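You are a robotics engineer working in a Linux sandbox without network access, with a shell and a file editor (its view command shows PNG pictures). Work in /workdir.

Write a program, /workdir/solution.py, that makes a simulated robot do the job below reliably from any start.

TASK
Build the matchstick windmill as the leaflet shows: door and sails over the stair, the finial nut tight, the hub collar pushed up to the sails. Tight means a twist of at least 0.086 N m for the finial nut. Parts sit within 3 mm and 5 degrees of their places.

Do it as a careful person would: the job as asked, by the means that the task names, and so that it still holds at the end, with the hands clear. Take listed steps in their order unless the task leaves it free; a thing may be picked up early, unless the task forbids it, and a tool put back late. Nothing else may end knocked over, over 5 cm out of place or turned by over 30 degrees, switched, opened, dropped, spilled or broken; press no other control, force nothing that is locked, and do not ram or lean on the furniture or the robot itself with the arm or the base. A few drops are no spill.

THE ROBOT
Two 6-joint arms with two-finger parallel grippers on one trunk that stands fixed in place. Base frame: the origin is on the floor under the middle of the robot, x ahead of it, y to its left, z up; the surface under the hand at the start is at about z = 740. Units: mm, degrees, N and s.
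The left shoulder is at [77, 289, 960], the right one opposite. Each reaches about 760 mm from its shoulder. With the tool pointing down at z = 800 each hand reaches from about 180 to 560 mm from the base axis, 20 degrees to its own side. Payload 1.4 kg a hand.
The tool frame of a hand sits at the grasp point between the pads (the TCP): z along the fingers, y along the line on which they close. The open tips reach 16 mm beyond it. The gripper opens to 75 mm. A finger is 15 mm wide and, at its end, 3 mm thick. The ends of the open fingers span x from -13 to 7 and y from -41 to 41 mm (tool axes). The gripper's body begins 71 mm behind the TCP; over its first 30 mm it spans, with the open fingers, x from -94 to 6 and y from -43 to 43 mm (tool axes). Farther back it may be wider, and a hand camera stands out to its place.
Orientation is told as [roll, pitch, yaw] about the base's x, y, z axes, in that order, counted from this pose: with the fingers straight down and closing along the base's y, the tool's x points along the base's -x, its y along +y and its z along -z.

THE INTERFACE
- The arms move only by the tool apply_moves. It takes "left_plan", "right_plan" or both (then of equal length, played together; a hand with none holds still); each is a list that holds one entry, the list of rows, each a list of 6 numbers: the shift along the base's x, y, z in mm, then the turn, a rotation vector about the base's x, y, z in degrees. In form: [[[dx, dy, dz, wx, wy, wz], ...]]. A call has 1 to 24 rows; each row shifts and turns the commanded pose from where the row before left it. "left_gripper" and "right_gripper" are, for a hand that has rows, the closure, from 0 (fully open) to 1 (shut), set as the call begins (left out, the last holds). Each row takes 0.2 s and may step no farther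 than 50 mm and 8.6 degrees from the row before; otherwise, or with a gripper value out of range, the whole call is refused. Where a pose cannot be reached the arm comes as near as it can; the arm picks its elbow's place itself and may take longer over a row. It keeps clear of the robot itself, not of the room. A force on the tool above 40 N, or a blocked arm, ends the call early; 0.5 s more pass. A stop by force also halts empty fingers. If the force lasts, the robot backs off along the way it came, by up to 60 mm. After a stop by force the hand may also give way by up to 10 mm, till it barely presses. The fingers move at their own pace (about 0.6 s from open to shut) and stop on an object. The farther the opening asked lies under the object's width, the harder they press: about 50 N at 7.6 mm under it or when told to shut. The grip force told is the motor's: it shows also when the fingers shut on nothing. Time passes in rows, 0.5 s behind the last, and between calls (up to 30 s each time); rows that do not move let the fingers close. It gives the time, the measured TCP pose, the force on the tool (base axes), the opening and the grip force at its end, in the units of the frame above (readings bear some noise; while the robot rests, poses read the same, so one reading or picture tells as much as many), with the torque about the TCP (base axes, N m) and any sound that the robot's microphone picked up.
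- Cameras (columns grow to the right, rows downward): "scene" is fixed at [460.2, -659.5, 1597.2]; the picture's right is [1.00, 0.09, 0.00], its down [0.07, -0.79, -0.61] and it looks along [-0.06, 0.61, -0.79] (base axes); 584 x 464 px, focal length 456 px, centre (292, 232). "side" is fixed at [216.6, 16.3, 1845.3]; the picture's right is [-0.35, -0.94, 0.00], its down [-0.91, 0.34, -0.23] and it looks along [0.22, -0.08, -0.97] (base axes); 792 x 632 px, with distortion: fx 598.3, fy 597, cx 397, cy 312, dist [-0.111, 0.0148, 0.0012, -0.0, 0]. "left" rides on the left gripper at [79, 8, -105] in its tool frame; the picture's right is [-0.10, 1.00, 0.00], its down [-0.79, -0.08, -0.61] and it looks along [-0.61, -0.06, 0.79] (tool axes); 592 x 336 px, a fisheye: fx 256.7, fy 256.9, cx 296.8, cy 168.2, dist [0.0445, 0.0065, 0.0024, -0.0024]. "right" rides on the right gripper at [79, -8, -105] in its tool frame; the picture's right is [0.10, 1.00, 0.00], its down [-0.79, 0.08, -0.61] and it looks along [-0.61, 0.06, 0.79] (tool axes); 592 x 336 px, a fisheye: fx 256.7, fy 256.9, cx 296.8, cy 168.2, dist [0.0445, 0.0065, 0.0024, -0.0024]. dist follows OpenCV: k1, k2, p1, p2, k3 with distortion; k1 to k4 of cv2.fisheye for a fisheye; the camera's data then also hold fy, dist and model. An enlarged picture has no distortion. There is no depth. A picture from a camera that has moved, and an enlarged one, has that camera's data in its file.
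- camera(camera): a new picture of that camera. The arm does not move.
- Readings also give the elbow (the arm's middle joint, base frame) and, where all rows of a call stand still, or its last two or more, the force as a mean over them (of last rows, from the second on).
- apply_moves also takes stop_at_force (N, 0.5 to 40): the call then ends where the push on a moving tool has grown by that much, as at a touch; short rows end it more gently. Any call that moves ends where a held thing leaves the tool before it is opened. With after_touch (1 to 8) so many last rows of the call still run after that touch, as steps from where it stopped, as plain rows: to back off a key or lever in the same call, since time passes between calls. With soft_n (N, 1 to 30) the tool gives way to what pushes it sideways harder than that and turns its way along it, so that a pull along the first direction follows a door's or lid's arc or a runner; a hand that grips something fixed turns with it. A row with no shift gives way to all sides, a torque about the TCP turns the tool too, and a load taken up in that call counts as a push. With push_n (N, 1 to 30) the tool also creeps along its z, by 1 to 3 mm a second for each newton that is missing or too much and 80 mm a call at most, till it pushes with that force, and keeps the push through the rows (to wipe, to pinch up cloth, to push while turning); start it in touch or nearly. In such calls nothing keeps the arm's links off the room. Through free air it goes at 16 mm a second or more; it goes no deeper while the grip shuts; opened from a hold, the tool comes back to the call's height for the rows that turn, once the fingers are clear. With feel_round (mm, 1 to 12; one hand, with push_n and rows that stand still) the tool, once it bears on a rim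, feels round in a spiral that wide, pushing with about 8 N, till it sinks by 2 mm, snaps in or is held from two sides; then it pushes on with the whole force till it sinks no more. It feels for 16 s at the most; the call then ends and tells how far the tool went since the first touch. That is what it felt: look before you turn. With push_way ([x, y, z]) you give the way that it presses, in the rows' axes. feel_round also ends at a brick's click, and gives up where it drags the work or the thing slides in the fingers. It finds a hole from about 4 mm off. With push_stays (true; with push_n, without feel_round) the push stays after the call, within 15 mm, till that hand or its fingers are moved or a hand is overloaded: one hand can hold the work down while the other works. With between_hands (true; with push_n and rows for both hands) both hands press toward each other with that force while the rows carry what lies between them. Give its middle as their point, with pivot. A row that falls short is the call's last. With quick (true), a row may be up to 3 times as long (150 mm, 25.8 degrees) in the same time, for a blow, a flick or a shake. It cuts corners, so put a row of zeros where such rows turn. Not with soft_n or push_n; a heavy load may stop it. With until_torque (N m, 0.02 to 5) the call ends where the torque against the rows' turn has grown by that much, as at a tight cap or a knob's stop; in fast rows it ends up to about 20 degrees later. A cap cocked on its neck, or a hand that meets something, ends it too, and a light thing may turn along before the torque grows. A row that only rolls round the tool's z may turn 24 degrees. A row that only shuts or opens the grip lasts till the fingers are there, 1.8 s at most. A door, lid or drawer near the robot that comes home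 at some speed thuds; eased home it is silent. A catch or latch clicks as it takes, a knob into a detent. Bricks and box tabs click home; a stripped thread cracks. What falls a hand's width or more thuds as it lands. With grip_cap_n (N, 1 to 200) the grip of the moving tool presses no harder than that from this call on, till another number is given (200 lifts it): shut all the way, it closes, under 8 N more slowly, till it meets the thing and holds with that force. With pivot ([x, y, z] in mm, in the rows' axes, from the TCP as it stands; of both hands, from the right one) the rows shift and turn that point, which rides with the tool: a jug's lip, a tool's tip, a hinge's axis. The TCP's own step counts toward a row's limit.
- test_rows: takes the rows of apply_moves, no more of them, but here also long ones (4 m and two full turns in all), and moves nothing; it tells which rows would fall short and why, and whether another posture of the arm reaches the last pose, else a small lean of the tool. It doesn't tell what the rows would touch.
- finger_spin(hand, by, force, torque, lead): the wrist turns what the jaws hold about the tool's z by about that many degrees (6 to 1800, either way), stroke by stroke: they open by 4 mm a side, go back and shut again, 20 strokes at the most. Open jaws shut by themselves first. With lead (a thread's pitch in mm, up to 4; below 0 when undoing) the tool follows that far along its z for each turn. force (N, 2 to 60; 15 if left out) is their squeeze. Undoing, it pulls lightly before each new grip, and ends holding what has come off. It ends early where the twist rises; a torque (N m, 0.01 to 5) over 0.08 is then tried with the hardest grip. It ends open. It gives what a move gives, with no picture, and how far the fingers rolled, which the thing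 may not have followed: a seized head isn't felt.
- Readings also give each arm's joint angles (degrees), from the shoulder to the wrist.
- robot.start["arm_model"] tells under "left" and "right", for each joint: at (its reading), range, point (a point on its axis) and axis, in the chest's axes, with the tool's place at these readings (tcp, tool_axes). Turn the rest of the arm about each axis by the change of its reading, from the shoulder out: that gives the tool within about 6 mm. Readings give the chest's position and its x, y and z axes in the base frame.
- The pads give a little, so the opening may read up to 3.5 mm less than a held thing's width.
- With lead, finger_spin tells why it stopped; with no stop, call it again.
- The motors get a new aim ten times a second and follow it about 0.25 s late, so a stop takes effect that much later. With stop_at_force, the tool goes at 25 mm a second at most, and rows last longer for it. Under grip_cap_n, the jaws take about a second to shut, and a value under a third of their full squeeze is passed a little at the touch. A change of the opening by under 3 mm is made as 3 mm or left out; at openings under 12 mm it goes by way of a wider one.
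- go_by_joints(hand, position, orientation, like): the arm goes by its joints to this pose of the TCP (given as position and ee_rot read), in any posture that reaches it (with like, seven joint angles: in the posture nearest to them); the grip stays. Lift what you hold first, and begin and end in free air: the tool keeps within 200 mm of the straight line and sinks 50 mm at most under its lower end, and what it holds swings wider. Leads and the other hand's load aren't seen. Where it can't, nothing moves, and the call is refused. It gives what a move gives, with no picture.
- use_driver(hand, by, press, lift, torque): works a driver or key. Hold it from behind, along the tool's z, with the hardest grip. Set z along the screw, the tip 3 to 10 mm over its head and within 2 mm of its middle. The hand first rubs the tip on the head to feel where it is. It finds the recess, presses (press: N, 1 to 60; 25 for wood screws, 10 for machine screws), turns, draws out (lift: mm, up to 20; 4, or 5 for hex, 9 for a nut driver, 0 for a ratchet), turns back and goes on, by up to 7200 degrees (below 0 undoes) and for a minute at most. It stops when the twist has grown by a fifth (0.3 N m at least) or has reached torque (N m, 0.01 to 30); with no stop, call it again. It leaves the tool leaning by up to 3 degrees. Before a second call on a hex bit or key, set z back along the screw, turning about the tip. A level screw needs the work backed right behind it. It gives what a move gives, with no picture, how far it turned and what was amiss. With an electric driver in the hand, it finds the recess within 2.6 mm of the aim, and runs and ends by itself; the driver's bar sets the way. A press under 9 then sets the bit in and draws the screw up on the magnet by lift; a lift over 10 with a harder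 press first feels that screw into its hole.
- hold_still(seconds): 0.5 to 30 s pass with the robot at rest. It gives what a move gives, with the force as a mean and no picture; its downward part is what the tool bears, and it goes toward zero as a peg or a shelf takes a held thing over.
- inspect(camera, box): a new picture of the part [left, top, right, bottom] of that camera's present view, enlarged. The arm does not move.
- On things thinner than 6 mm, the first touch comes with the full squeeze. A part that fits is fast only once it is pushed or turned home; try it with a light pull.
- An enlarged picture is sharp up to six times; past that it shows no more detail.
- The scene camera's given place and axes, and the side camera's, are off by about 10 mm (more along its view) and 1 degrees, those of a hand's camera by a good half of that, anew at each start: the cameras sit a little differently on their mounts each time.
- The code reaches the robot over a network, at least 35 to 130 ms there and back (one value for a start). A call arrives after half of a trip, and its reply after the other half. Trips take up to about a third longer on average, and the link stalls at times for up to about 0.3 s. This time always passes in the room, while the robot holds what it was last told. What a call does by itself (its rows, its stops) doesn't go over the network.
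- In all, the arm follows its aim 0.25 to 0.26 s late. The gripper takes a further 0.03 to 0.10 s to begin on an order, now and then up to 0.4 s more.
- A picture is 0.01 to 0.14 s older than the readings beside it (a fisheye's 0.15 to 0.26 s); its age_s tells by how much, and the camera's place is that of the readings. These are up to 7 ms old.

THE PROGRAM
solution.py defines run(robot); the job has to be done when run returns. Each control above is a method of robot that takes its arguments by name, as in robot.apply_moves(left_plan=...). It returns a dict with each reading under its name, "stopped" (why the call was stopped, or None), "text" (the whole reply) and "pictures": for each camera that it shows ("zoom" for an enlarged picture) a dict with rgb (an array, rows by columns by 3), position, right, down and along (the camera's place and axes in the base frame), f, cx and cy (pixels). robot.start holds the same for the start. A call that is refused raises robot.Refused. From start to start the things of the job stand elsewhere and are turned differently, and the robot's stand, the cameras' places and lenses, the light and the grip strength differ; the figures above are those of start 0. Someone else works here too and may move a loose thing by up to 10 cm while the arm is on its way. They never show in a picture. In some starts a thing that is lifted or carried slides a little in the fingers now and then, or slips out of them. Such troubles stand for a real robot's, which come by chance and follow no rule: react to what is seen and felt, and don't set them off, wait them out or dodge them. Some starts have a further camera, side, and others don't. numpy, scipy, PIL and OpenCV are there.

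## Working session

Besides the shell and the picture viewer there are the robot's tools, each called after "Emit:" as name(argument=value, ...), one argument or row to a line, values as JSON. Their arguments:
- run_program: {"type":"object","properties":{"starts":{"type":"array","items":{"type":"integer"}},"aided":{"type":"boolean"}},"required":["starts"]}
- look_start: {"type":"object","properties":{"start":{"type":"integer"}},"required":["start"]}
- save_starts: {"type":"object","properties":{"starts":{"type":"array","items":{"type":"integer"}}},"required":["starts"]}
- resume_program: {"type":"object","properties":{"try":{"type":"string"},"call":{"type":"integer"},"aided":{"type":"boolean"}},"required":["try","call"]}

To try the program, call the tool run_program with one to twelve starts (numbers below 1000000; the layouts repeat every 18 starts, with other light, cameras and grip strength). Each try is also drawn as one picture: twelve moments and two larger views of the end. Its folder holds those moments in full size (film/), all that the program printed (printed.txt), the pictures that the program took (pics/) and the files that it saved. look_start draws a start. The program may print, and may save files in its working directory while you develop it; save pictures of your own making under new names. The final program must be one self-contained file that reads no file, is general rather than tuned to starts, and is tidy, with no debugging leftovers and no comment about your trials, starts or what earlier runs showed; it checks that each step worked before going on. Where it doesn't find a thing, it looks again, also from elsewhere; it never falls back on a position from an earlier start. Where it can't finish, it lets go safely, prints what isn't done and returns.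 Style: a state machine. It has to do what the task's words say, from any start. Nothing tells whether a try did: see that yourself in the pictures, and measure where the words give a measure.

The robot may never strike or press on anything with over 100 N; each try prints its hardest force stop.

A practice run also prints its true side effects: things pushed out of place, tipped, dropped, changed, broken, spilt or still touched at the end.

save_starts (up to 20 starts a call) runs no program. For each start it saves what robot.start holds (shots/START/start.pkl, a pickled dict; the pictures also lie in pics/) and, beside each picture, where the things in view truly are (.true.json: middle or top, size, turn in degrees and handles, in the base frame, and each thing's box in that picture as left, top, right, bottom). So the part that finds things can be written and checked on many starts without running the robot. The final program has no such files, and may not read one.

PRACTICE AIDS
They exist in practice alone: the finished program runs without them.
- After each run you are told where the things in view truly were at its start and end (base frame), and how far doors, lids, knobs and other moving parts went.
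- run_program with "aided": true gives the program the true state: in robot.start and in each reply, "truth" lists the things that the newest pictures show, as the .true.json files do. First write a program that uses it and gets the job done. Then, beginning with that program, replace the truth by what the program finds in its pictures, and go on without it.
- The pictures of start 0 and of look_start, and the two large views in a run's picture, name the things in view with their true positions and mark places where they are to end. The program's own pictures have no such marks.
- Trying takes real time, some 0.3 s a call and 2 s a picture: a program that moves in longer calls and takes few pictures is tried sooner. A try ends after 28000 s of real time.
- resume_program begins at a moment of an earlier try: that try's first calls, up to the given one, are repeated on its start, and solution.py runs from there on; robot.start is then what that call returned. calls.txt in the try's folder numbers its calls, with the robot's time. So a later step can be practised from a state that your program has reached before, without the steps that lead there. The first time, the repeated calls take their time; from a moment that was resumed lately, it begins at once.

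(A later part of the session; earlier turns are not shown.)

```bash
cd /workdir; cat src/k_find.py
```

```text
from j_plan import *

# ----------------------------------------------------------------------------
# Finding loose parts: guess poses from the colours, then fit them to the edges
# ----------------------------------------------------------------------------

LEVEL = spread([3, 3, 0.3], [0.3, 0.3, 6])
LEANING = spread(3, 8)
# The middles of the patches, on a hand's own side of the board, in which it looks the table over.
PATCHES = [(110, 85), (-110, 85), (-110, 255), (110, 255), (110, 425), (-110, 425)]


class Missing(Trouble):
    """A part is not where it was thought to be."""

    def __init__(self, part):
        super().__init__(f"the {part.name} is not where it was")
        part.forget()


class Unseen(Trouble):
    """The pictures do not show a part well enough."""


class Evidence:
    """For each pixel of a view, how much likelier it shows each material than the empty table."""

    def __init__(self, view, board, known, backdrop):
        self.view = view
        rgb = view.plain(view.target)
        costs = costs_of(cv2.GaussianBlur(rgb, (0, 0), 1.0)[::2, ::2])
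        empty = np.minimum(costs[..., [MAT, TABLE, BLACK]].min(2), 3)
        uv = 2.0 * np.stack(np.indices(empty.shape)[::-1], -1).reshape(-1, 2)
        rim = (view.cast(uv, [board])[1] == RIM).reshape(empty.shape).astype(np.uint8)
        rim = cv2.dilate(rim, np.ones((3, 3))) > 0
        empty[rim] = np.minimum(empty[rim], costs[rim][:, [RIM, BEECH, WOOD]].min(1))
        self.odds = np.clip(empty[..., None] - costs[..., :BEECH], -2.5, 2.5).astype(np.float16)
        self.odds[..., STEEL:] = np.maximum(self.odds[..., STEEL:], -1) + 0.3
        least = costs[..., :STEEL].min(2, keepdims=True)
        self.colours = ((costs[..., :STEEL] < least + 0.5) & (least < empty[..., None] - 1)
                        & ~view.covered(backdrop)[::2, ::2, None])
        self.free = np.ones(empty.shape, bool)
        self.cover(view.screens + list(known))

    def cover(self, bodies):
        mask = cv2.dilate(self.view.covered(bodies).astype(np.uint8), np.ones((7, 7)))
        self.free = self.free & (mask[::2, ::2] == 0)

    def look_up(self, uv, materials):
        """The odds of materials at pixels, and whether the pixels tell anything."""
        u, v = np.moveaxis(np.clip(uv / 2 + 0.5, 0, np.array(self.free.shape[::-1]) - 1).astype(int), -1, 0)
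        return self.odds[v, u, materials], self.view.shows(uv, 0) & self.free[v, u]

    def nearness(self, depth):
        """How much larger an area at some depth shows than at the view's target."""
        return np.clip(self.view.local(self.view.target)[2] / depth, 0.7, 1.4) ** 2

    def weigh(self, skin, poses):
        """For a stack of poses, roughly: the odds summed over the part's area, and the share of it in view."""
        view, out = self.view, np.zeros((2, len(poses)))
        near = np.flatnonzero(view.shows(view.project(poses[:, :3, 3]), -90) & (view.local(poses[:, :3, 3])[:, 2] > 30))
        if len(near):
            local = (inv(view.pose) @ poses[near]).astype(np.float32)
            ways = ((local[:, None, :3, 3] @ local[:, :3, :3])[:, 0] @ skin.WAYS.T).argmax(1)
            points = apply(local, skin.points[ways])
            odds, seen = self.look_up(points[..., :2] / points[..., 2:] * view.f + view.middle, skin.materials[ways])
            areas = skin.areas[ways] * self.nearness(points[..., 2].mean(1))
            out[:, near] = (seen * odds).mean(1, dtype=float) * areas, seen.mean(1)
        return out

    def weigh_closely(self, body):
        """The odds summed over the area that a body covers, and that area, in square mm."""
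        view, step = self.view, max(0.6, body.shape.radius / 50)
        scale = view.f / max(view.local(body.centre)[2], 30)
        corners = np.clip(view.project(apply(body.pose, body.shape.corners)), 0, view.size)
        uv = np.stack(np.meshgrid(*(np.arange(low, high, step * scale) for low, high in
                                    zip(corners.min(0), corners.max(0)))), -1).reshape(-1, 2)
        materials = view.cast(uv, [body])[1]
        odds, seen = self.look_up(uv[materials != OTHER], materials[materials != OTHER])
        return np.array([odds[seen].sum(dtype=float), seen.sum()]) * step ** 2 * self.nearness(view.f / scale)


class Sighting:
    """A part fitted to some views, and how well the colours and the edges bear that out."""

    def __init__(self, part, at, doubt, evidence, others, reach, start=None):
        fit = fit_shape(part.shape, at, doubt, [e.view for e in evidence], others, reach, start)
        odds, area = sum(e.weigh_closely(Body(part.shape, fit.pose)) for e in evidence)
        self.pose, self.doubt, self.share = fit.pose, fit.doubt, fit.share
        self.evidence, self.colour = [copy.copy(e) for e in evidence], odds / (area + 1)
        self.merit = odds / 100 + 0.1 * fit.count * (2 - 1 / max(fit.share, 0.05))
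        self.good = self.share > 0.45 and self.colour > 0.2 and fit.count > 12
        self.sharp = self.share > 0.58 and self.colour > -0.8 and fit.count > 30
        self.lead = np.inf

    def sights(self):
        return np.array([unit(self.pose[:3, 3] - e.view.pose[:3, 3]) for e in self.evidence])


class Finder:
    """Finds where the loose parts lie."""

    def __init__(self, scene):
        self.scene, self.random = scene, np.random.default_rng(0)

    def evidence(self, view, part=None):
        scene = self.scene
        known = scene.bodies([scene.board, part]) + scene.presumed([part])
        return Evidence(view, scene.board, known, [scene.surroundings])

    def floor(self, points):
        """The height of the table, the board or the ground under some points."""
        local = points[..., :2] - self.scene.board.pose[:2, 3]
        on_board = (np.abs(local) < BOARD_SIZE / 2).all(-1)
        on_ground = (np.abs(local - GROUND_ON_BOARD[:2, 3]) < GROUND_SIZE[:2] / 2 + 4).all(-1)
        return MAT_HEIGHT + BOARD_THICKNESS * (on_board - 1.0) + GROUND_SIZE[2] * on_ground

    def settle(self, part, poses):
        """Lets poses down onto what lies under them, and tells where that is flat; there the part lies level."""
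        outline = np.vstack([part.shape.corners, part.skin.samples[:60]])
        flat = np.ptp(self.floor(apply(poses, outline)), axis=1) == 0
        up = (poses[:, :3, :3] @ part.ups[(poses[:, 2, :3] @ part.ups.T).argmax(1)][..., None])[..., 0]
        tilt = np.arccos(np.clip(up[:, 2], -1, 1))
        poses = part.turned(poses, unit(np.cross(up, Z)) * (tilt * (flat | (tilt < 4 * DEG)))[:, None])
        points = apply(poses, outline)
        poses[:, 2, 3] += (self.floor(points) - points[..., 2]).max(1)
        return poses, flat

    def traces(self, part, evidence):
        """The lines of sight, as eyes and rays, to pixels of the part's most telling colour."""
        eyes, rays, board = [], [], self.scene.board.pose[:3, 3]
        for e in evidence:
            mask = e.free & e.colours[..., part.colour]
            uv = 2.0 * np.argwhere(cv2.erode(mask.astype(np.uint8), np.ones((2, 2))))[:, ::-1]
            uv = uv[(np.abs(e.view.on_plane(uv, MAT_HEIGHT) - board)[:, :2] < BOARD_SIZE / 2 + [130, 200]).all(1)]
            rays.append(e.view.rays(uv))
            eyes.append(np.tile(e.view.pose[:3, 3], (len(uv), 1)))
        return np.vstack(eyes), np.vstack(rays)

    def guesses(self, part, eyes, rays):
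        """For each line of sight, a chance pose in which it would meet that colour on the part."""
        random, count, board = self.random, len(rays), self.scene.board.pose[:3, 3]
        spots = meet_level(eyes, rays, MAT_HEIGHT + 10)
        rests = np.array([rest for rest, _ in part.rests])
        rests = rests[np.maximum(random.integers(-len(rests) // 3, len(rests), count), 0)]
        poses = pose(turn(Z, random.uniform(0, 2 * np.pi, count)), spots) @ rests
        beyond = np.abs(spots - board)[:, :2] - BOARD_SIZE / 2
        outward = np.eye(3)[beyond.argmax(1)] * np.sign(spots - board)
        tilt = random.uniform(-25, 40, count).clip(0) * DEG * (np.abs(beyond.max(1)) < part.shape.radius + 10)
        poses = part.turned(poses, np.cross(Z, outward) * tilt[:, None])
        own = random.choice(part.skin.samples[part.skin.sample_materials == part.colour], count)
        for _ in range(2):
            points = apply(self.settle(part, poses)[0], own[:, None])[:, 0]
            poses[:, :3, 3] += meet_level(eyes, rays, points[:, 2:]) - points
        return self.settle(part, poses)[0]

    def scores(self, part, evidence, poses):
        odds, shown = sum(e.weigh(part.skin, poses) for e in evidence)
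        inside = self.scene.surroundings.shape.distance(poses[:, :3, 3] - self.scene.board.pose[:3, 3]) < -8
        return np.where(inside, -np.inf, odds / np.maximum(shown, 1))

    def likeliest(self, part, evidence, poses):
        """Improves guesses by the colours alone, and gives the best few that are turned unlike."""
        for width in (1, 0.7, 0.5, 0.35, 0.25, 0.15, 0):
            scores, best = self.scores(part, evidence, poses), []
            for k in np.argsort(-scores)[:300]:
                if len(best) < 7 and all(part.apart(poses[k], poses[b])[1] > 30 for b in best):
                    best.append(k)
            if width:
                steps = self.random.normal(size=(len(best) * 40, 6)) * width
                steps *= self.random.uniform(0.2, 1.2, (len(steps), 1))
                steps *= np.r_[[0.2 * part.shape.radius] * 3, 10 * DEG, 10 * DEG, 20 * DEG]
                tries = shift(steps[:, :3]) @ part.turned(np.repeat(poses[best], 40, 0), steps[:, 3:])
                poses = np.vstack([poses[best], self.settle(part, tries)[0]])
        return [poses[k] for k in best if scores[k] > 0.7 * scores[best[0]] > 0][:4]

    def shown(self, part, at, evidence):
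        return np.array([e.weigh(part.skin, at[None])[1, 0] for e in evidence])

    def showing(self, part, at, evidence):
        """The few views that show most of a part at a pose."""
        shown = self.shown(part, at, evidence)
        return [evidence[k] for k in np.argsort(-shown)[:5] if shown[k] > 0.3]

    def sight_resting(self, part, at, evidence):
        poses, flat = self.settle(part, at[None])
        return Sighting(part, poses[0], LEVEL if flat[0] else LEANING, evidence, self.scene.bodies([part]), 4)

    def best_of(self, part, sightings):
        """The best of some sightings, with its lead over those that are turned otherwise."""
        best = max(sightings, key=lambda s: s.merit)
        best.lead = min([best.merit - s.merit for s in sightings if part.apart(s.pose, best.pose)[1] > 20], default=np.inf)
        return best

    def rivals(self, part, sighting):
        """The sightings of the ways to lie that look much like this one."""
        poses = [sighting.pose @ turned for turned in part.lookalikes]
        lying = min((part.ups @ sighting.pose[2, :3]).max(), 0.97) - 0.02
        return [self.sight_resting(part, at, sighting.evidence) for at in poses if (part.ups @ at[2, :3]).max() > lying]

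    def identify(self, part, evidence, near=None):
        """The best sighting of a part in some views, if need be only near a point; None if it is not there."""
        eyes, rays = self.traces(part, evidence)
        if near is not None:
            close = norm(np.cross(near - eyes, rays)) < part.shape.radius + 10
            eyes, rays = eyes[close], rays[close]
        spots = meet_level(eyes, rays, MAT_HEIGHT + 10)
        for _ in range(5):
            if len(rays) < 12:
                break
            _, cell, crowd = np.unique(spots[:, :2] // 30, axis=0, return_inverse=True, return_counts=True)
            chance = 1 / (crowd[cell.ravel()] + 40.0)
            picked = self.random.choice(len(rays), 700, p=chance / chance.sum())
            poses = self.guesses(part, eyes[picked], rays[picked])
            close = norm(spots - spots[picked[self.scores(part, evidence, poses).argmax()]]) < max(part.shape.radius, 30)
            picked = self.random.choice(np.flatnonzero(close), 600)
            poses = self.likeliest(part, evidence, self.guesses(part, eyes[picked], rays[picked]))
            if poses and (showing := self.showing(part, poses[0], evidence)):
                found = [self.sight_resting(part, at, showing) for at in poses]
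                best = self.best_of(part, found)
                if best.share > 0.35:
                    best = self.best_of(part, found + self.rivals(part, best))
                if best.good:
                    return best
            eyes, rays, spots = eyes[~close], rays[~close], spots[~close]
        return None

    def record(self, part, sighting):
        part.pose, part.sighting = sighting.pose, sighting
        part.in_holder = part.holder is not None and part.apart(part.pose, self.scene.board.pose @ part.holder)[0] < 4
        note('seen', part, sighting)  #dev

    def record_all(self, views, wanted=None):
        """Notes every part that is not yet known and shows in some views, the showiest first."""
        evidence = [self.evidence(view, wanted) for view in views]
        order = [part for part in self.scene.parts if part.holder is None or part is wanted]
        for part in 2 * sorted(order, key=lambda part: -part.showiness):
            if part.pose is None and (sighting := self.identify(part, evidence)):
                self.record(part, sighting)
                for e in evidence:
                    e.cover([part])

    def look_in_holder(self, part):
        """Looks from both sides whether a part stands in its holder."""
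        scene, evidence = self.scene, []
        held = Body(part.shape, scene.board.pose @ part.holder)
        hand = scene.hands[int(held.centre[1] < 150)]
        scene.park(scene.other(hand))
        for swing in np.radians([45, -35] + self.random.uniform(-10, 10, 2)):
            with contextlib.suppress(NoWay):
                view = scene.look_along(hand, held.centre, part.shape.radius + 30, turn(Z, swing) @ (0.75, 0, -0.66), 300)
                evidence.append(self.evidence(view, part))
                sighting = Sighting(part, held.pose, spread(1, 2), evidence, scene.bodies([part]), 3)
                note('holder', sighting.share, sighting.colour)  #dev
                if (sighting.good or sighting.sharp and sighting.colour > 0) and part.apart(sighting.pose, held.pose)[0] < 3:
                    self.record(part, sighting)

    def view_of_patch(self, hand, point, swing=0.0):
        self.scene.park(self.scene.other(hand))
        return self.scene.look_along(hand, point, 150, turn(Z, hand.bearing(point) + swing) @ (0.6, 0, -0.8))

    def survey(self, swing=0.0):
        """Looks the whole table over."""
        views = []
        for hand, (x, y) in itertools.product(self.scene.hands, PATCHES):
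            with contextlib.suppress(NoWay):
                views.append(self.view_of_patch(hand, apply(self.scene.board.pose, (x, y * hand.side, 0)), swing))
        self.record_all(views)

    def search(self, part):
        """Looks for a part round where it was last and then all over the table, from changing directions."""
        scene = self.scene
        if part.holder is not None:
            self.look_in_holder(part)
            part.last_place = (scene.board.pose @ part.holder)[:3, 3]
        points = apply(scene.board.pose, [(x, y * side, 0) for side in (1, -1) for x, y in PATCHES])
        if part.last_place is not None:
            points = np.vstack([(*part.last_place[:2], MAT_HEIGHT), points[np.argsort(norm(points - part.last_place))]])
        for swing in np.radians([0, 50, -50] + self.random.uniform(-10, 10, 3)):
            views = []
            for point in points:
                if part.pose is not None:
                    return
                with contextlib.suppress(NoWay):
                    views = views[-3:] + [self.view_of_patch(scene.hands[int(point[1] < 200 * swing)], point, swing)]
                    self.record_all(views, part)
        if part.pose is None:
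            raise Unseen(f"the {part.name} is not to be found")

    def is_level(self, part):
        return (part.ups @ part.pose[2, :3]).max() > np.cos(2 * DEG)

    def is_clear(self, part):
        """Whether the views so far leave no doubt how a part lies."""
        sighting = part.sighting
        if sighting is None or part.in_holder:
            return True
        sights = sighting.sights()
        return (sighting.lead > 2 and self.shown(part, part.pose, sighting.evidence).max() > 0.7
                and (self.is_level(part) or (sights @ sights.T).min() < np.cos(25 * DEG)))

    def view_from_elsewhere(self, part):
        """A close view of a part from a direction unlike those from which it has been seen."""
        scene, options = self.scene, []
        for hand in scene.hands:
            tools, sights = scene.viewpoints(hand, part.centre, (230, 300, 380))
            costs = (4 * (unit(sights) @ part.sighting.sights().T).max(1) + norm(sights) / 300
                     + 3 * (unit(sights)[:, 2] + 0.6) ** 2)
            options.append((np.sort(costs)[:8].mean() if len(costs) else np.inf, hand, tools, costs))
        for _, hand, tools, costs in sorted(options, key=lambda option: option[0]):
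            with contextlib.suppress(NoWay):
                scene.park(scene.other(hand))
                scene.go_to_best(hand, tools, costs, apply(part.pose, part.skin.samples[:12]), [part])
                return scene.look(hand, part.centre, part.shape.radius + 35)
        raise NoWay(f"no camera gets a view of the {part.name}")

    def examine(self, part):
        """Looks at a part from further directions until it is clear how it lies."""
        for _ in range(3):
            if not self.is_clear(part):
                new = self.evidence(self.view_from_elsewhere(part), part)
                stayed = new.weigh(part.skin, part.pose[None])[0, 0] > 0
                sighting = self.identify(part, [new] + part.sighting.evidence[:4 * stayed], part.centre)
                if sighting is None:
                    raise Missing(part)
                self.record(part, sighting)

    def confirm(self, hand, part):
        """Checks and refines a loose part's pose from where a hand is, if the camera has a view of it."""
        evidence = [self.evidence(self.scene.look(hand, part.centre, part.shape.radius + 25), part)]
        doubt = spread(1, 2) if part.in_holder else LEVEL if self.is_level(part) else spread(1.5, 3)
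        sighting = Sighting(part, part.pose, doubt, evidence, self.scene.bodies([part]), 4)
        note('confirm', part, sighting)  #dev
        mm, degrees = part.apart(sighting.pose, part.pose)
        if self.shown(part, part.pose, evidence)[0] < 0.15:
            return
        shown = sighting.sharp or sighting.share > (0.35 if part.in_holder else 0.5) and sighting.colour > 0.2
        if shown and mm < 5 and degrees < 12:
            part.pose = sighting.pose
        elif sighting := self.identify(part, evidence):
            self.record(part, sighting)
            raise Trouble(f"the {part.name} lies otherwise than was thought")
        else:
            raise Missing(part)

    def sight_load(self, hand, views, thorough=False):
        """Finds how a part sits in a hand, also after it has slid or turned between the pads."""
        part, tool = hand.load.part, views[0].tool
        evidence, others = [self.evidence(view, part) for view in views], self.scene.bodies([part])
        doubt = oriented(spread([2.5, 0.5, 2.5], [1.2, 5, 1.2]), tool)

        def sight(at, slack=1):
            return Sighting(part, at, carried(doubt * slack, at[:3, 3] - tool[:3, 3]), evidence, others, 3)

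        def departure(poses):
            return norm(gaps(poses @ inv(hand.load.pose), tool[None]) * [1, 1, 1, 30, 30, 30]) / 4

        found = [sight(tool @ hand.load.pose)]
        if found[0].share < 0.6 or not found[0].good:
            slides = np.stack(np.meshgrid(range(-15, 16, 3), 0, range(-15, 22, 3)), -1).reshape(-1, 3)
            poses = (tool @ pose(turn(Y, np.arange(-48, 49, 6) * DEG)[:, None], slides)
                     @ hand.load.pose).reshape(-1, 4, 4)
            scores = sum(e.weigh(part.skin, poses)[0] for e in evidence) / 100 - departure(poses)
            for _ in range(4):
                best = poses[scores.argmax()]
                found.append(sight(best, 4))
                scores[norm(gaps(poses, best[None]) * [1, 1, 1, 30, 30, 30]) < 7] = -np.inf
        best = max(found, key=lambda s: s.merit - departure(s.pose[None])[0])
        if thorough:
            rival = max([sight(best.pose @ turned) for turned in part.lookalikes] + [best], key=lambda s: s.merit)
            best = rival if rival.merit > best.merit + 2 else best
        note('load', part, best, tool @ hand.load.pose, len(found))  #dev
        if not best.sharp and (best.share < 0.35 or best.colour < 0):
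            raise Unseen(f"the {part.name} is not seen in the hand")
        hand.load.pose = inv(tool) @ best.pose
```

```bash
cd /workdir; cat src/j_plan.py
```

```text
from i_parts import *

# ----------------------------------------------------------------------------
# Planning: with which hand and grasp a part gets to its seat, if need be by way of the mat
# ----------------------------------------------------------------------------

BACK_OFF = 42.0         # how far along the fingers a hand stands off before and after a grasp
REGRASP_COST = 14.0
NEIGHBOURHOOD = 60.0    # how near another part has to be to hinder a grasp
HANDY_DISTANCE = 400.0  # how far ahead of the robot a part is easiest to take


class Move:
    """One carry of a part: the hand, the grasp, its opening at both ends, and the part's pose there."""

    def __init__(self, part, hand, grasp, openings, source, target, final):
        self.part, self.hand, self.grasp = part, hand, grasp
        self.source, self.target, self.final = source, target, final
        self.pick_opening, self.leave_opening = openings


class Place:
    """A pose at which a part may be taken or left, the motions made there, and how much less it is liked."""

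    def __init__(self, at, motions=(shift(LIFT / 2 * Z), shift(LIFT * Z)), cost=0.0, seat=False, askew=False,
                 grasps=True):
        self.pose, self.motions, self.cost = at, np.array(motions), cost
        self.seat, self.askew, self.grasps = seat, askew, grasps


class Planner:
    """Weighs every grasp of a part, by either hand, at the places where it may be taken or left."""

    def __init__(self, scene, part, unheeded=(), grasps=None):
        self.scene, self.part, self.unheeded = scene, part, [part, *unheeded]
        self.holder = next((hand for hand in scene.hands if hand.load), None)
        self.grasps = list(grasps or part.grasps)
        if self.holder:
            load = self.holder.load
            self.grasps.append(Grasp(inv(load.pose), load.grasp.width, 0, load.grasp.openings))
        self.tools = np.array([grasp.tool for grasp in self.grasps])
        self.costs = np.array([grasp.cost for grasp in self.grasps], float)
        self.checked, self.cost, self.legs = {}, np.inf, []

    def reach_costs(self, place):
        """By hand and grasp, the cost of the arm's posture at the part, in the motions, and backed off."""
        tools = place.pose @ self.tools
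        usable = np.flatnonzero((tools[:, 2, 2] < 0.45) & place.grasps)
        tools, costs = tools[usable], np.full((2, len(tools)), np.inf)
        if not len(usable):
            return costs
        ends = np.stack([tools, tools @ shift(0, 0, -BACK_OFF)] + [motion @ tools for motion in place.motions[1:]])
        joints = np.stack([hand.model.joints(ends, rounds=0) for hand in self.scene.hands], -3)
        least, stretch = slack(joints).min(0), np.maximum(90 - joints[0, ..., 2] / DEG, 0)
        flatness = np.maximum(np.arccos(np.clip(-tools[:, 2, 2], -1, 1)) / DEG - 45, 0)
        cost = (np.maximum(20 - least, 0) / 7) ** 2 + (flatness / 25) ** 2 + (stretch / (12 if place.seat else 20)) ** 2
        for h, hand in enumerate(self.scene.hands):
            free = np.flatnonzero(least[h] > 5)
            free = free[body_room(hand.side, joints[:, h, free]).min(0) > 2] if len(free) else free
            costs[h, usable[free]] = cost[h, free] + place.cost
        return costs

    def room(self, hand, grasp, place):
        """The cost of what stands round a grasp, and the opening to come or go with."""
        tool, best = place.pose @ grasp.tool, (np.inf, None)
        needed = -1.0 if self.holder and grasp is self.grasps[-1] else 1.2
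        options = dict(without=self.unheeded, enough=8, brush=5, flare=0.06 * place.seat)
        ways = np.array([tool @ shift(0, 0, -back) for back in (0, 12, 26, BACK_OFF)])
        shut = self.scene.room(hand, np.array([tool, *(place.motions @ tool)]), grasp.width, **options).min()
        for opening in grasp.openings if shut > needed else ():
            least = min(shut, self.scene.room(hand, ways, opening, **options).min())
            if place.askew:
                balls = gripper_balls(opening)
                least = min(least, clearance(apply(ways, balls[:, :3]), balls[:, 3], [self.part], 8).min())
            cost = (8 - least) ** 2 / 10 + (16 - min(opening - grasp.width, 16)) / 4
            if least > needed and cost < best[0]:
                best = cost, opening
            if least > min(4, shut - 0.1) or least < -6:
                break
        return best

    def sources(self):
        """The part's pose, and those into which the closing fingers would turn it."""
        part = self.part
        lift = part.lift(part.pose)[:3, 3]
        places = [Place(part.pose, (shift(lift / 2), shift(lift)))]
        if part.pose[2, 3] < MAT_HEIGHT + 30 and not part.in_holder and not part.is_at_seat(part.pose):
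            places += [Place(about(part.centre, turn(Z, angle * DEG)) @ part.pose, cost=abs(angle) / 2.5, askew=True)
                       for angle in (-20, -10, 10, 20)]
            thin = np.array([grasp.width < 8 for grasp in self.grasps])
            hinge = np.cross(Z, (part.pose @ self.tools[thin.argmax()])[:3, 1])
            places += [Place(about(part.centre, turn(unit(hinge), angle * DEG)) @ part.pose, cost=abs(angle) / 1.5,
                             askew=True, grasps=thin) for angle in (-12, 12) if thin.any() and norm(hinge) > 0.9]
        return places

    def goals(self):
        part = self.part
        motions = [part.goal(share * (part.depth + HOVER)) @ inv(part.goal()) for share in (0.5, 1)]
        if part.twist:
            motions += [about(part.goal()[:3, 3], turn(Z, share * part.twist)) for share in (0.5, 1)]
        return [Place(part.goal() @ s, motions, seat=True) for s in part.symmetries]

    def free_points(self):
        """Points on the mat with room for the part, spread over the board and thickest where both hands reach."""
        part, board = self.part, self.scene.board
        half = BOARD_SIZE / 2 - min(part.shape.radius, 45) - 8
        points = apply(board.pose, [(x, y, 0) for x in np.linspace(-half[0], half[0], 9)
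                                    for y in np.linspace(-half[1], half[1], 31)])
        column = points[:, None] + np.outer([5, 25, 50], Z)
        room = clearance(column, np.zeros(3), self.scene.obstacles([part]), 130) - part.shape.radius
        wanted, chosen = self.scene.next_part(), []
        if wanted is not part and wanted.pose is not None:
            room = np.minimum(room, norm(points - wanted.centre) - wanted.shape.radius - part.shape.radius - NEIGHBOURHOOD)
        for k in np.argsort(norm((points[:, :2] - [HANDY_DISTANCE, 0]) / [10, 16]) - np.minimum(room, 30)):
            if room[k] > 6 and all(norm(points[k] - other) > 60 + abs(other[1]) / 8 for other in chosen):
                chosen.append(points[k])
        return chosen[:13]

    def clear_of_floor(self, rest):
        """By grasp, whether the hand keeps off a plane on which the part rests."""
        tools, lowest = rest @ self.tools, np.zeros(len(self.tools))
        openings = np.array([grasp.openings[-1] for grasp in self.grasps])
        for opening in set(openings):
            balls, own = gripper_balls(opening), openings == opening
            lowest[own] = (apply(tools[own], balls[:, :3])[..., 2] - balls[:, 3]).min(1)
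        return lowest > -3.5

    def spots(self, usable):
        """Places where the part could be left on the mat for another grasp, if it comes by a usable one."""
        part, points, spots = self.part, self.free_points(), []
        for rest, tilt in part.rests:
            sides = {tuple((rest @ s)[2, :3].round(2) + 0): rest @ s for s in part.symmetries}
            sides = sorted(((side, self.clear_of_floor(side)) for side in sides.values()),
                           key=lambda option: -(option[1] & usable).sum())
            for k, (side, clear) in enumerate(sides[:2] if tilt > part.least_tilt else ()):
                if k == 0 or (clear & usable).any():
                    spots += [Place(pose(turn(Z, yaw * DEG), point) @ side, grasps=clear,
                                    cost=(max(20 - tilt / DEG, 0) / 6) ** 2)
                              for point in points for yaw in range(0, 360, 30)]
        return spots

    def to_seat(self):
        """The first move of the cheapest way to the seat."""
        return self.plan([Place(None)] if self.holder else self.sources(), self.goals(), 3)

    def to_mat(self):
        """The move that takes the part to a free place on the mat."""
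        usable = (np.arange(len(self.tools)) == len(self.part.grasps)) | (self.holder is None)
        return self.plan([Place(None)] if self.holder else self.sources(), self.spots(usable), 0)

    def cost_of(self, way):
        with contextlib.suppress(NoWay):
            way(self)
        return self.cost

    def hindrance(self):
        """A loose part nearby that is worth moving aside before this one is taken, or None."""
        scene, part = self.scene, self.part
        near = [other for other in scene.parts if other is not part and not other.built and other.pose is not None
                and norm(other.centre - part.centre) < part.shape.radius + other.shape.radius + NEIGHBOURHOOD]
        best, least = None, self.cost_of(Planner.to_seat) - REGRASP_COST if near else 0
        for other in near:
            cost = Planner(scene, part, [other]).cost_of(Planner.to_seat) if least > 4 else np.inf
            if cost < least:
                cost += Planner(scene, other).cost_of(Planner.to_mat) / 2
            if cost < least:
                best, least = other, cost
        return best

    def in_place(self, motions):
        """A grasp by which the part can be given some motions where it is."""
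        place = Place(self.part.pose, motions)
        return self.plan([place], [place], 0)

    def plan(self, sources, goals, regrasps):
        hands, places = self.scene.hands, sources + goals
        table = np.array([np.full((2, len(self.tools)), np.inf) if place.pose is None else self.reach_costs(place)
                          for place in places])
        if self.holder:
            table[0, hands.index(self.holder), -1] = 0
            self.checked[0, hands.index(self.holder), len(self.tools) - 1] = None
        for hand, grasp in self.part.shunned:
            alike = norm(gaps(self.tools, grasp.tool[None]) * [1, 1, 1, 40, 40, 40]) < 12
            table[:, hands.index(hand), alike] += 3

        def check(k, h, g):
            """Adds the cost of the room round a grasp, once; tells whether that was new."""
            if (k, h, g) in self.checked:
                return False
            cost, self.checked[k, h, g] = self.room(hands[h], self.grasps[g], places[k])
            table[k, h, g] += cost
            return cost > 0

        for allowed in sorted({0, regrasps}):
            if allowed:
                for k, h, g in zip(*np.nonzero(np.isfinite(table[:1]))):
                    check(k, h, g)
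                spots = self.spots(np.isfinite(table[0]).any(0))
                table, places = np.array([*table, *map(self.reach_costs, spots)]), places + spots
            while True:
                self.cost, self.legs = self.cheapest(table, len(sources), len(sources + goals), allowed)
                if not any([check(k, h, g) for ends, h, g in self.legs for k in ends]):
                    break
            if self.cost < REGRASP_COST + 6:
                break
        if not self.legs:
            raise NoWay(f"no hand can take the {self.part.name} to its place")
        (first, last), h, g = self.legs[0]
        return Move(self.part, hands[h], self.grasps[g], (self.checked[first, h, g], self.checked[last, h, g]),
                    places[first].pose, places[last].pose, places[last].seat)

    def cheapest(self, table, goals, spots, regrasps):
        """The least cost from a source to a goal, and the carries: their two places, hand and grasp.

        The table's rows are sources, from goals on goals, and from spots on spots.
        """
        flat = table.reshape(len(table), -1)
        live = np.flatnonzero(np.isfinite(flat[goals:]).any(0))
        flat, own = flat[:, live], np.tile(self.costs, table.shape[1])[live]
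        onward = np.full(len(table), np.inf)
        onward[goals:spots], stages = 0, []
        for _ in range(regrasps + 1 if len(live) else 0):
            ends = (flat + onward[:, None]).argmin(0)
            totals = flat + (flat[ends, np.arange(len(ends))] + onward[ends] + own)
            stages.append((ends, totals.argmin(1)))
            onward[spots:] = totals[spots:].min(1) + REGRASP_COST
        if not stages or not np.isfinite(totals[:goals].min()):
            return np.inf, []
        legs, place = [], totals[:goals].min(1).argmin()
        for ends, choices in stages[::-1]:
            choice = choices[place]
            legs.append(((place, ends[choice]), *divmod(live[choice], len(self.costs))))
            place = ends[choice]
            if place < spots:
                break
        return totals[:goals].min(), legs
```

```bash
cd /workdir; sed -n '/^class Guess/,$p' src/e_vision.py
```

```text
class Guess(Body):
    """A body that is expected at a pose, within a doubt, and that moves with the thing that it is on."""

    def __init__(self, shape, at, doubt, on=None):
        super().__init__(shape, at)
        self.doubt, self.on = doubt, on


def joint_stiffness(things):
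    """The inverse of the covariance of all the poses of some guesses and views."""
    own = np.eye(6 * len(things)).reshape(len(things), 6, len(things), 6)
    for k, thing in enumerate(things):
        if thing.on:
            own[k, :, things.index(thing.on)] = -carrying(thing.pose[:3, 3] - thing.on.pose[:3, 3])
    own = own.reshape(6 * len(things), -1)
    return own.T @ block_diag(*(np.linalg.inv(thing.doubt) for thing in things)) @ own


def fit_together(bodies, views, others, reach, starts=()):
    """Moves some guesses and the views' cameras until the edges are where the pictures show them."""
    things, shapes = bodies + views, [body.shape for body in bodies]
    expected, stiffness = [thing.pose for thing in things], joint_stiffness(things)
    screens = [list(others) + [screen for screen in view.screens if screen.shape not in shapes] for view in views]
    for body, start in zip(bodies, starts):
        body.pose = start
    for reach in narrowing_reaches(reach):
        rows = []
        for (b, body), (v, view) in itertools.product(enumerate(bodies), enumerate(views)):
            rest = [other for other in bodies if other is not body] + screens[v]
            own, *measured = edge_rows(view, [body], rest, reach, body.pose[:3, 3])
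            slopes = np.zeros((len(own), len(things), 6))
            slopes[:, b], slopes[:, len(bodies) + v] = own, -own @ carrying(body.pose[:3, 3] - view.pose[:3, 3])
            rows.append((slopes.reshape(len(own), 6 * len(things)), *measured))
        pull = stiffness @ np.concatenate([gap(thing.pose, at) for thing, at in zip(things, expected)])
        step, told, agreeing = robust_step(rows, reach, stiffness, pull)
        for thing, own in zip(things, step.reshape(-1, 6)):
            thing.pose = moved(thing.pose, own)
    doubt = np.linalg.inv(told + stiffness)
    counts = np.cumsum([len(row[0]) for row in rows])[len(views) - 1::len(views)]
    return [Fit(body.pose, doubt[6 * b:6 * b + 6, 6 * b:6 * b + 6], own)
            for b, (body, own) in enumerate(zip(bodies, np.split(agreeing, counts)))]


def fit_shape(shape, expected, doubt, views, others, reach, start=None):
    """Fits one shape and leaves the cameras as they are."""
    views = [copy.copy(view) for view in views]
    return fit_together([Guess(shape, expected, doubt)], views, others, reach, [] if start is None else [start])[0]


def fit_camera(view, doubt, board, anchors, others, reach):
    """Moves a view's camera to where some known bodies and the mat, if one is given, are seen in their places."""
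    expected, stiffness, grid = view.pose, np.linalg.inv(doubt), None
    others = list(others) + view.screens
    for reach in narrowing_reaches(reach):
        if board and reach < 3 and grid is None:
            grid = Grid(view, board, anchors + others)
            if len(grid.points) > 30:
                view.pose = moved(view.pose, -grid.lock(view, doubt))
        if grid is None:
            rows = [edge_rows(view, [board] * bool(board) + anchors, others, reach, view.pose[:3, 3])]
        else:
            rows = [edge_rows(view, anchors, [board] + others, reach, view.pose[:3, 3]),
                    grid.rows(view, reach)]
        step, told, agreeing = robust_step(rows, reach, stiffness, stiffness @ gap(expected, view.pose))
        view.pose, doubt = moved(view.pose, -step), np.linalg.inv(told / 10 + stiffness)
    return Fit(view.pose, np.linalg.inv(told + stiffness / 25), agreeing)
```

```bash
cd /workdir; cat src/h_scene.py
```

```text
from g_hand import *

# ----------------------------------------------------------------------------
# The scene: what stands where, and how the hands get round it
# ----------------------------------------------------------------------------

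MAT_HEIGHT = 752.0
NEW_POSTURE = 12.0      # how many degrees the joints may turn before a camera's place has to be found anew
GROUND_ON_BOARD = shift(15, 0, 0)
TOWER_ON_GROUND = np.array([10.0, 0.0, 12.0])
MAT_COLOUR = np.array(SHADES[MAT][1]) / np.mean(SHADES[MAT][1])


def surroundings_solids():
    """Room to keep out of, from the board's middle: the leaflet behind it, the tools to its right."""
    leaflet = [(x + 0.35 * (z + 12), y, z) for x in (180, 500) for y in (-285, 230) for z in (-12, 330)]
    return [(np.array(leaflet, float), OTHER), box((48, 174), (-690, -478), (-12, 10), OTHER),
            box((-185, 35), (-700, -535), (-12, 110), OTHER)]


class Scene:
    """Both hands and all that is known to stand on the table."""

    def __init__(self, robot):
        self.robot = robot
        self.hands = [Hand(robot, name) for name in SIDES]
        self.board = Body(Shape(board_solids(), 8), shift(450, 100, MAT_HEIGHT))
        self.ground = Body(Shape(ground_solids(), 3), None)
        self.ground.built = True
        self.holders = Body(Shape(holder_solids(), 4), None)
        self.surroundings = Body(Shape(surroundings_solids(), 200), None)
        self.unseen = Body(Shape([box(700, 1400, (-12, 140), OTHER)], 200), None)
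        self.keep_out = [self.surroundings, self.unseen]
        self.set_board(self.board.pose)
        self.parts = []

    def set_board(self, at):
        self.board.pose = self.holders.pose = self.surroundings.pose = self.unseen.pose = at
        self.ground.pose = at @ GROUND_ON_BOARD

    def standing(self, without=()):
        """The bodies that are known and not in a hand."""
        held = [hand.load.part for hand in self.hands if hand.load]
        parts = [part for part in self.parts if part.pose is not None and part not in held]
        return [body for body in [self.board, self.ground, self.holders] + parts if body not in without]

    def presumed(self, without=()):
        """Parts that are not seen in their holders or on their seats, but might be there."""
        parts = [part for part in self.parts if part not in without]
        return ([Body(p.shape, self.board.pose @ p.holder) for p in parts if p.holder is not None and not p.in_holder]
                + [Body(p.shape, p.goal()) for p in parts if p.pose is None and p.handled and p.guide.built])

    def obstacles(self, without=()):
        return self.standing([self.board, *without]) + self.presumed(without)

    def next_part(self):
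        return next((part for part in self.parts if not part.built), None)

    def built_on(self, body):
        return [part for part in self.parts if part.built and part.parent is body]

    def move(self, body, at):
        """Notes a new pose of the ground or a part; what is built on it goes along."""
        for part in self.built_on(body) if body.pose is not None else ():
            self.move(part, at @ inv(body.pose) @ part.pose)
        body.pose = at

    def twist(self, angle):
        """A turn about the tower's axis."""
        return about(apply(self.ground.pose, TOWER_ON_GROUND), turn(Z, angle))

    def lean(self, push, height):
        """The tilt of the tower that shifts what is at a height by a level push."""
        foot = apply(self.ground.pose, TOWER_ON_GROUND) + 25 * unit(push)
        return about(foot, expm(np.cross(Z, push) / (height - foot[2])))

    def other(self, hand):
        return self.hands[self.hands[0] is hand]

    # Getting about

    def room(self, hand, tools, opening=None, carried=None, without=(), enough=25.0, brush=0.0, flare=0.0):
        """How far the arm keeps from everything at some tool poses.

        The tips may come nearer the mat by brush; the fingers count as thicker by flare for each mm behind their tips.
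        """
        opening = hand.opening if opening is None else opening
        balls = gripper_balls(opening)
        balls[:, 3] += flare * np.clip(8 - balls[:, 2], 0, 70)
        if carried is not None:
            balls = np.vstack([balls, carried])
        centres, radii = link_balls(hand.side, tools)
        centres = np.concatenate([centres, apply(tools, balls[:, :3])], 1)
        tips = np.r_[0 * radii, (balls[:, 2] > 5) * brush]
        radii = np.r_[radii, balls[:, 3]]
        return np.min([clearance(centres, radii, self.obstacles(without) + self.keep_out, enough),
                       clearance(centres, radii - tips, [self.board], enough),
                       body_room(hand.side, hand.model.joints(tools, rounds=0), opening)], 0)

    def arm_balls(self, hand, tools):
        balls = np.vstack([BODY_BALLS[[0, 3, 12, 15, 16, 18, -1]] + [0, 0, 0, 10], (-10, 0, -20, 55)])
        centres, radii = link_balls(hand.side, tools)
        return np.concatenate([centres, apply(tools, balls[:, :3])], -2), np.r_[radii, balls[:, 3]]

    def room_between_arms(self, hand, tools, other_tool=None):
        other = self.other(hand)
        theirs, their_radii = self.arm_balls(other, other.tool if other_tool is None else other_tool)
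        ours, radii = self.arm_balls(hand, tools)
        return (norm(ours[:, :, None] - theirs) - radii[:, None] - their_radii).min((1, 2))

    def route(self, hand, goal, opening):
        """Corners, in joint readings, of a way to a pose that keeps clear of everything."""
        start, end = hand.q, hand.model.joints(goal)
        carried = shape_balls(hand.load.part.shape, hand.load.pose) if hand.load else None

        def room_at(qs):
            tools = hand.model.true(np.array(qs))
            return np.minimum(self.room(hand, tools, opening, carried), self.room_between_arms(hand, tools))

        end_rooms = room_at([start, end])

        def free(a, b, margin):
            qs = np.vstack([a, joint_line(hand.side, a, b, min(margin + 4, 16))])
            away = [norm(forward(hand.side, qs)[:, :3, 3] - forward(hand.side, q)[:3, 3]) for q in (start, end)]
            needed = np.minimum(margin, np.minimum(*(r - 1.5 + 0.1 * d for r, d in zip(end_rooms, away))))
            return (room_at(qs[::4]) > needed[::4]).all() and (room_at(qs) > needed).all()

        def raised(tool, up, back):
            inward = unit((shoulder(hand.side) - tool[:3, 3]) * [1, 1, 0])
            q = hand.model.joints(shift(up * Z + back * inward) @ tool)
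            return np.clip(q, LOWEST + np.radians([4, 4, 18, 4, 4, 4]), HIGHEST - 4 * DEG)

        detours = [(0, 0), (30, 0), (60, 20), (0, 60), (110, 30), (50, 110), (170, 60), (130, 150), (240, 130)]
        rest = hand.model.joints(self.rest_pose(hand))
        for margin in (20, 10, 4):
            if free(start, end, margin):
                return [end]
            outs, ins = ([(norm(d), q) for d in detours for q in [raised(tool, *d) if any(d) else own]
                          if free(own, q, margin)] for tool, own in ((hand.tool, start), (goal, end)))
            for (_, a), (_, b) in sorted(itertools.product(outs, ins), key=lambda p: p[0][0] + p[1][0]):
                if free(a, b, margin):
                    return [a, b, end]
            a, b = (next((q for _, q in ways if free(q, rest, margin)), None) for ways in (outs, ins))
            if a is not None and b is not None:
                return [a, rest, b, end]
        raise NoWay(f"the {hand.name} arm finds no free way")

    def travel(self, hand, goal, opening=None):
        """Takes a hand to a pose through free air, slowing toward the end; its fingers may be set on the way."""
        path = [hand.q]
        for corner in self.route(hand, goal, opening):
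            if norm(corner - path[-1]) > 1e-6:
                path.extend(joint_line(hand.side, path[-1], corner, 26 if hand.load else 36))
        if opening is not None:
            hand.grip(opening)
        if len(path) > 1:
            hand.follow(path[1:-1] + [path[-1] + share * (path[-2] - path[-1]) for share in (0.4, 0.12, 0)])
        if not hand.in_step:
            hand.reset()

    def try_travel(self, hand, goal):
        """Travels to a pose if it is within reach and free; tells whether it was."""
        if slack(hand.model.joints(goal)) > 3 and min(self.room(hand, goal[None])[0],
                                                      self.room_between_arms(hand, goal[None])[0]) > 10:
            with contextlib.suppress(NoWay):
                self.travel(hand, goal)
                return True
        return False

    def rest_pose(self, hand):
        return pose(tool_axes(hand.side * 25 * DEG, 10 * DEG), (235, hand.side * 400, 1010))

    def park(self, hand):
        if norm(gap(hand.tool, self.rest_pose(hand))[:3]) > 30:
            self.travel(hand, self.rest_pose(hand))

    def aimed(self, hand, point, distance, rot, off_axis=20.0):
        """The tool pose with axes rot that shows a point, from a distance, beside the fingers."""
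        sight = hand.mount[:3, :3] @ [0, -np.sin(off_axis * DEG), np.cos(off_axis * DEG)]
        return pose(rot, point - (rot @ (distance * sight + hand.mount[:3, 3])[..., None])[..., 0])

    def viewpoints(self, hand, point, distances):
        """Tool poses within reach that show a point, and the camera's lines of sight."""
        heading, lean, roll, distance = np.stack(np.meshgrid(
            np.radians(np.arange(-75, 76, 15)), np.radians(np.arange(0, 61, 15)), np.radians([-60, -30, 0, 30, 60]),
            distances)).reshape(4, -1)
        tools = self.aimed(hand, point, distance[:, None], tool_axes(hand.bearing(point) + heading, lean, roll))
        q = hand.model.joints(tools, rounds=0)
        tools = tools[(slack(q) > 8) & (body_room(hand.side, q) > 22) & (tools[:, 2, 3] > MAT_HEIGHT + 60)]
        return tools, point - (tools @ hand.mount)[:, :3, 3]

    def go_to_best(self, hand, tools, costs, points, subjects=()):
        """Takes a hand to the cheapest of some viewpoints that is free, where hiding some points costs more."""
        joints = hand.model.joints(tools, rounds=0)
        costs = costs + norm(joints - hand.q) / 8
        order = np.argsort(costs)
        order = order[self.room_between_arms(hand, tools[order]) > 35][:400]
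        screens, ranked = self.standing([self.board, *subjects]) + self.other(hand).outline(), []
        for batch in np.split(order, range(20, len(order), 20)) if len(order) else ():
            if len(ranked) > 5 and costs[batch[0]] > min(ranked)[0]:
                break
            for k in batch[self.room(hand, tools[batch]) > 22]:
                eye = (tools[k] @ hand.mount)[:3, 3]
                depth = cast(eye, unit(points - eye), screens + hand.arm(joints[k])[:3])[0]
                ranked.append((costs[k] + 6 * np.mean(depth < norm(points - eye) - 3), k))
        for _, k in sorted(ranked)[:12]:
            with contextlib.suppress(NoWay):
                return self.travel(hand, tools[k])
        raise NoWay(f"the {hand.name} hand finds no place to look from")

    def look_along(self, hand, point, radius, sight, distance=380):
        """Takes a view of a patch of the table, as nearly as may be along a line of sight."""
        tools, sights = self.viewpoints(hand, point, (distance, distance + 50))
        ring = point + 0.8 * radius * turn(Z, np.arange(8) * 45 * DEG)[:, 0]
        costs = 4 * norm(unit(sights) - unit(sight)) + norm(sights) / 300
        self.go_to_best(hand, tools, costs, np.vstack([point, ring]), [self.ground, self.holders])
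        return self.look(hand, point, radius)

    def face(self, hand, points, subjects, distances, aside):
        """Puts a hand where its camera sees some points from the front, by an angle toward its own side."""
        tools, sights = self.viewpoints(hand, points.mean(0), distances)
        wanted = turn(Z, -hand.side * aside) @ (0.87, 0, -0.5)
        self.go_to_best(hand, tools, 4 * norm(unit(sights) - wanted) + norm(sights) / 300, points, subjects)

    def watch(self, hand, points, subjects, sweep=()):
        """Puts a hand where its camera sees some points across the line of sight of the other hand's.

        It keeps clear of the poses through which the other hand is going to sweep.
        """
        other, middle = self.other(hand), points.mean(0)
        theirs = unit(middle - (other.tool @ other.mount)[:3, 3])
        tools, sights = self.viewpoints(hand, middle, (230, 290, 360))
        costs = (unit(sights) @ theirs) ** 2 * 3 + norm(sights) / 300 + (unit(sights)[:, 2] + 0.42) ** 2 * 8
        for tool in sweep:
            clear = self.room_between_arms(hand, tools, tool) > 35
            tools, costs = tools[clear], costs[clear]
        self.go_to_best(hand, tools, costs, points, subjects)

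    # Looking

    def bodies(self, without=()):
        """All parts and fixtures where they are, held ones too."""
        held = [Body(h.load.part.shape, h.tool @ h.load.pose) for h in self.hands
                if h.load and h.load.part not in without]
        return self.standing(without) + held

    def look(self, hand, point, radius, strained=False):
        """A view of a ball in the room, with the camera's place checked against the mat or else the mill.

        An arm that presses on something is bent beyond its readings, so nothing is learnt from it.
        """
        view = self.picture(hand, point, radius)
        if self.place_camera(hand, view, learn=not strained):
            return view
        if not strained and hand.model.strayed(hand.q) > NEW_POSTURE:
            self.locate(hand)
        strayed = np.inf if strained else hand.model.strayed(hand.q)
        view.pose, lever = hand.tool @ view.mount, hand.tool[:3, :3] @ view.mount[:3, 3]
        doubt = (3 + min(strayed, 10)) * ArmModel.SCATTER
        view.doubt = carried(doubt + 2 * (strayed > NEW_POSTURE) * hand.model.uncertainty(hand.q, hand.play), lever)
        if strayed > NEW_POSTURE and not strained and self.place_by_mill(view, view.doubt):
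            hand.model.correct(hand.q, hand.play, view.tool)
        view.screens[0].pose = view.tool
        return view

    def place_by_mill(self, view, doubt):
        """Moves a view's camera to where the built parts say it is; tells whether they do."""
        built, expected = [part for part in self.parts if part.built], view.pose
        fit = fit_camera(view, doubt, None, built + [self.ground], self.bodies(built + [self.ground]), 6)
        note('bymill', fit, gap(expected @ inv(view.mount), view.tool))  #dev
        if fit.share > 0.5 and fit.count > 40:
            return True
        view.pose = expected
        return False

    def adopt(self, hands, views):
        """Takes over for the arms' models where a fit has put their cameras."""
        for hand, view in zip(hands, views):
            hand.model.correct(hand.q, hand.play, view.tool)

    def picture(self, hand, point, radius):
        view = hand.picture(point, radius)
        view.screens += self.other(hand).outline()
        return view

    def locate(self, hand, reach=2.0):
        """Checks a camera's place from a wide picture of the mat where it sees the most of it."""
        camera = hand.tool @ hand.mount
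        points = apply(self.board.pose, Grid.PIECES[::7, 2:])
        sights = points - camera[:3, 3]
        local = unit(sights) @ camera[:3, :3]
        shown = (local[:, 2] > 0.5) & (np.abs(local[:, 1]) < 0.55) & (unit(sights)[:, 2] < -0.35)
        screens = self.bodies([self.board]) + [hand.gripper()] + hand.arm()[:3] + self.other(hand).outline()
        shown[shown] = cast(camera[:3, 3], unit(sights[shown]), screens)[3] < 0
        if shown.sum() < 10:
            return False
        near = (local[shown] @ local[shown].T > np.cos(24 * DEG)) / norm(sights[shown]) ** 2
        middle = np.average(points[shown], 0, near[near.sum(1).argmax()])
        return self.place_camera(hand, self.picture(hand, middle, 0.5 * norm(middle - camera[:3, 3])), reach)

    def place_camera(self, hand, view, reach=2.0, learn=True):
        """Moves a view's camera to where the mat says it is, and teaches the arm's model that."""
        tool, others = hand.tool, self.bodies([self.board, self.ground])
        lever, expected = view.pose[:3, 3] - tool[:3, 3], view.pose
        doubt, fits = carried(hand.model.uncertainty(hand.q, hand.play), lever), []
        for widening, distance in ((2 if learn else 8, reach), (40, max(reach, 8))):
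            if not fits or fits[0][0].share < 0.72 and fits[0][0].expected > 100 and len(hand.model.sightings) > 2:
                view.pose = expected
                fits.append((fit_camera(view, widening * doubt, self.board, [self.ground], others, distance), widening))
        fit, widening = max(fits, key=lambda option: option[0].count - option[1] / 4)
        view.fit = fit  #dev
        if fit.share < 0.65 or fit.count < 100:
            view.pose = expected
            return False
        view.pose, view.doubt = fit.pose, widening * doubt
        if learn:
            self.balance(hand, view, others + [self.ground])
            hand.model.learn(hand.q, hand.play, view.tool, carried(fit.doubt, -lever))
        view.doubt = np.linalg.inv(np.linalg.inv(fit.doubt) / 4 + np.linalg.inv(view.doubt))
        view.screens[0].pose = view.tool
        return True

    def balance(self, hand, view, others):
        """Sets the camera's colour gains so that the mat has its known colour."""
        uv = np.stack(np.meshgrid(*(np.linspace(20, n - 20, 16) for n in view.size)), -1).reshape(-1, 2)
        uv = uv[view.cast(uv, [self.board] + others + view.screens)[1] == MAT]
        if len(uv) > 40:
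            rgb = sample(cv2.blur(np.float32(view.rgb), (7, 7)), uv)
            seen = np.median(rgb / (rgb.mean(1, keepdims=True) + 1), 0)
            hand.gain = hand.gain * np.clip(MAT_COLOUR / seen * seen.mean(), 0.9, 1.1) ** 0.5

    def measure_mount(self, hand):
        """Finds how the camera sits on the hand from a picture of the open fingers."""
        view = hand.picture(apply(hand.tool, (0, 0, 0)), 72)
        view.pose, view.screens = view.mount, []
        shape = Shape(finger_solids(hand.opening)[:4], 1.5)
        view.screens = [Body(Shape([box((-94, 8), 130, (-100, -42), BLACK)], 200), np.eye(4))]
        fit = fit_shape(shape, np.eye(4), spread(8, 0.5), [view], [], 9)
        if fit.share > 0.45:
            hand.mount_error, hand.mount_known = inv(fit.pose) @ hand.mount_error, True
        return fit

    def ground_in(self, view):
        """The outline in a view of the green ground and, roughly, its middle in the room; or None."""
        red, green, blue = np.moveaxis(cv2.GaussianBlur(np.float32(view.rgb), (0, 0), 2), 2, 0)
        green = (green > 1.06 * np.maximum(red, blue) + 2).astype(np.uint8)
        best, least = None, 0.55
        for outline in cv2.findContours(green, cv2.RETR_EXTERNAL, cv2.CHAIN_APPROX_NONE)[0]:
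            outline = outline[:, 0].astype(float)
            if len(outline) > 80 and view.shows(outline).all():
                flat = view.on_plane(outline, MAT_HEIGHT + GROUND_SIZE[2])[:, :2].astype(np.float32)
                middle, sides, _ = cv2.minAreaRect(flat)
                unlike = (np.abs(np.log((np.sort(sides) + 1) / GROUND_SIZE[1::-1])).max()
                          + 1 - cv2.contourArea(flat) / (np.prod(sides) + 1))
                if unlike < least:
                    best, least = (outline, np.r_[middle, MAT_HEIGHT + GROUND_SIZE[2]]), unlike
        return best

    def views_of_ground(self, hand):
        """Looks for the ground, first where the board is taken to be and then all round."""
        for aside in ((0, 0), (0, 160), (0, -160), (-110, 0), (90, 0), (-110, 200), (-110, -200)):
            point = self.ground.pose[:3, 3] + (*aside, 0)
            tool = self.aimed(hand, point, 380, tool_axes(hand.bearing(point), 15 * DEG), 18)
            if self.try_travel(hand, tool):
                if not hand.mount_known:
                    self.measure_mount(hand)
                found = self.ground_in(hand.picture(point, 330))
                view = found and hand.picture(found[1], 170)
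                if view and (found := self.ground_in(view)):
                    yield view, *found

    def align_with_ground(self, hand, view, outline):
        """Moves a view's camera, within its doubt, until an outline in it lies on the ground's."""
        start, top = view.pose, self.ground.pose[:3, 3] + GROUND_SIZE * Z
        lever = start[:3, 3] - hand.tool[:3, 3]
        root = np.linalg.cholesky(carried(hand.model.uncertainty(hand.q, hand.play), lever))

        def misses(x):
            view.pose = moved(start, root @ x)
            flat = view.on_plane(outline[::len(outline) // 60], top[2]) - top
            return np.r_[(np.abs(flat) - GROUND_SIZE / 2)[:, :2].max(1) / 5, x]

        misses(least_squares(misses, np.zeros(6), loss="soft_l1").x)
        view.screens[0].pose = view.tool

    def calibrate(self, hand):
        """Ties a hand's readings to the board, from pictures of the ground taken in several postures."""
        for view, outline, middle in self.views_of_ground(hand):
            if hand is self.hands[0]:
                self.set_board(shift(*middle[:2], MAT_HEIGHT) @ inv(GROUND_ON_BOARD))
            self.align_with_ground(hand, view, outline)
            if self.place_camera(hand, view, 10):
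                break
        else:
            raise Trouble(f"the {hand.name} camera does not find the ground")
        point = self.ground.pose[:3, 3] + GROUND_SIZE * Z
        for aside, lean, roll in ((0, 20, 0), (0, 40, 0), (30, 35, 0), (-30, 35, 0), (0, 30, 50), (0, 30, -50)):
            axes = tool_axes(hand.bearing(point) + aside * DEG, lean * DEG, roll * DEG)
            if self.try_travel(hand, self.aimed(hand, point, 330, axes)):
                self.place_camera(hand, self.picture(hand, point, 120), 6)
```

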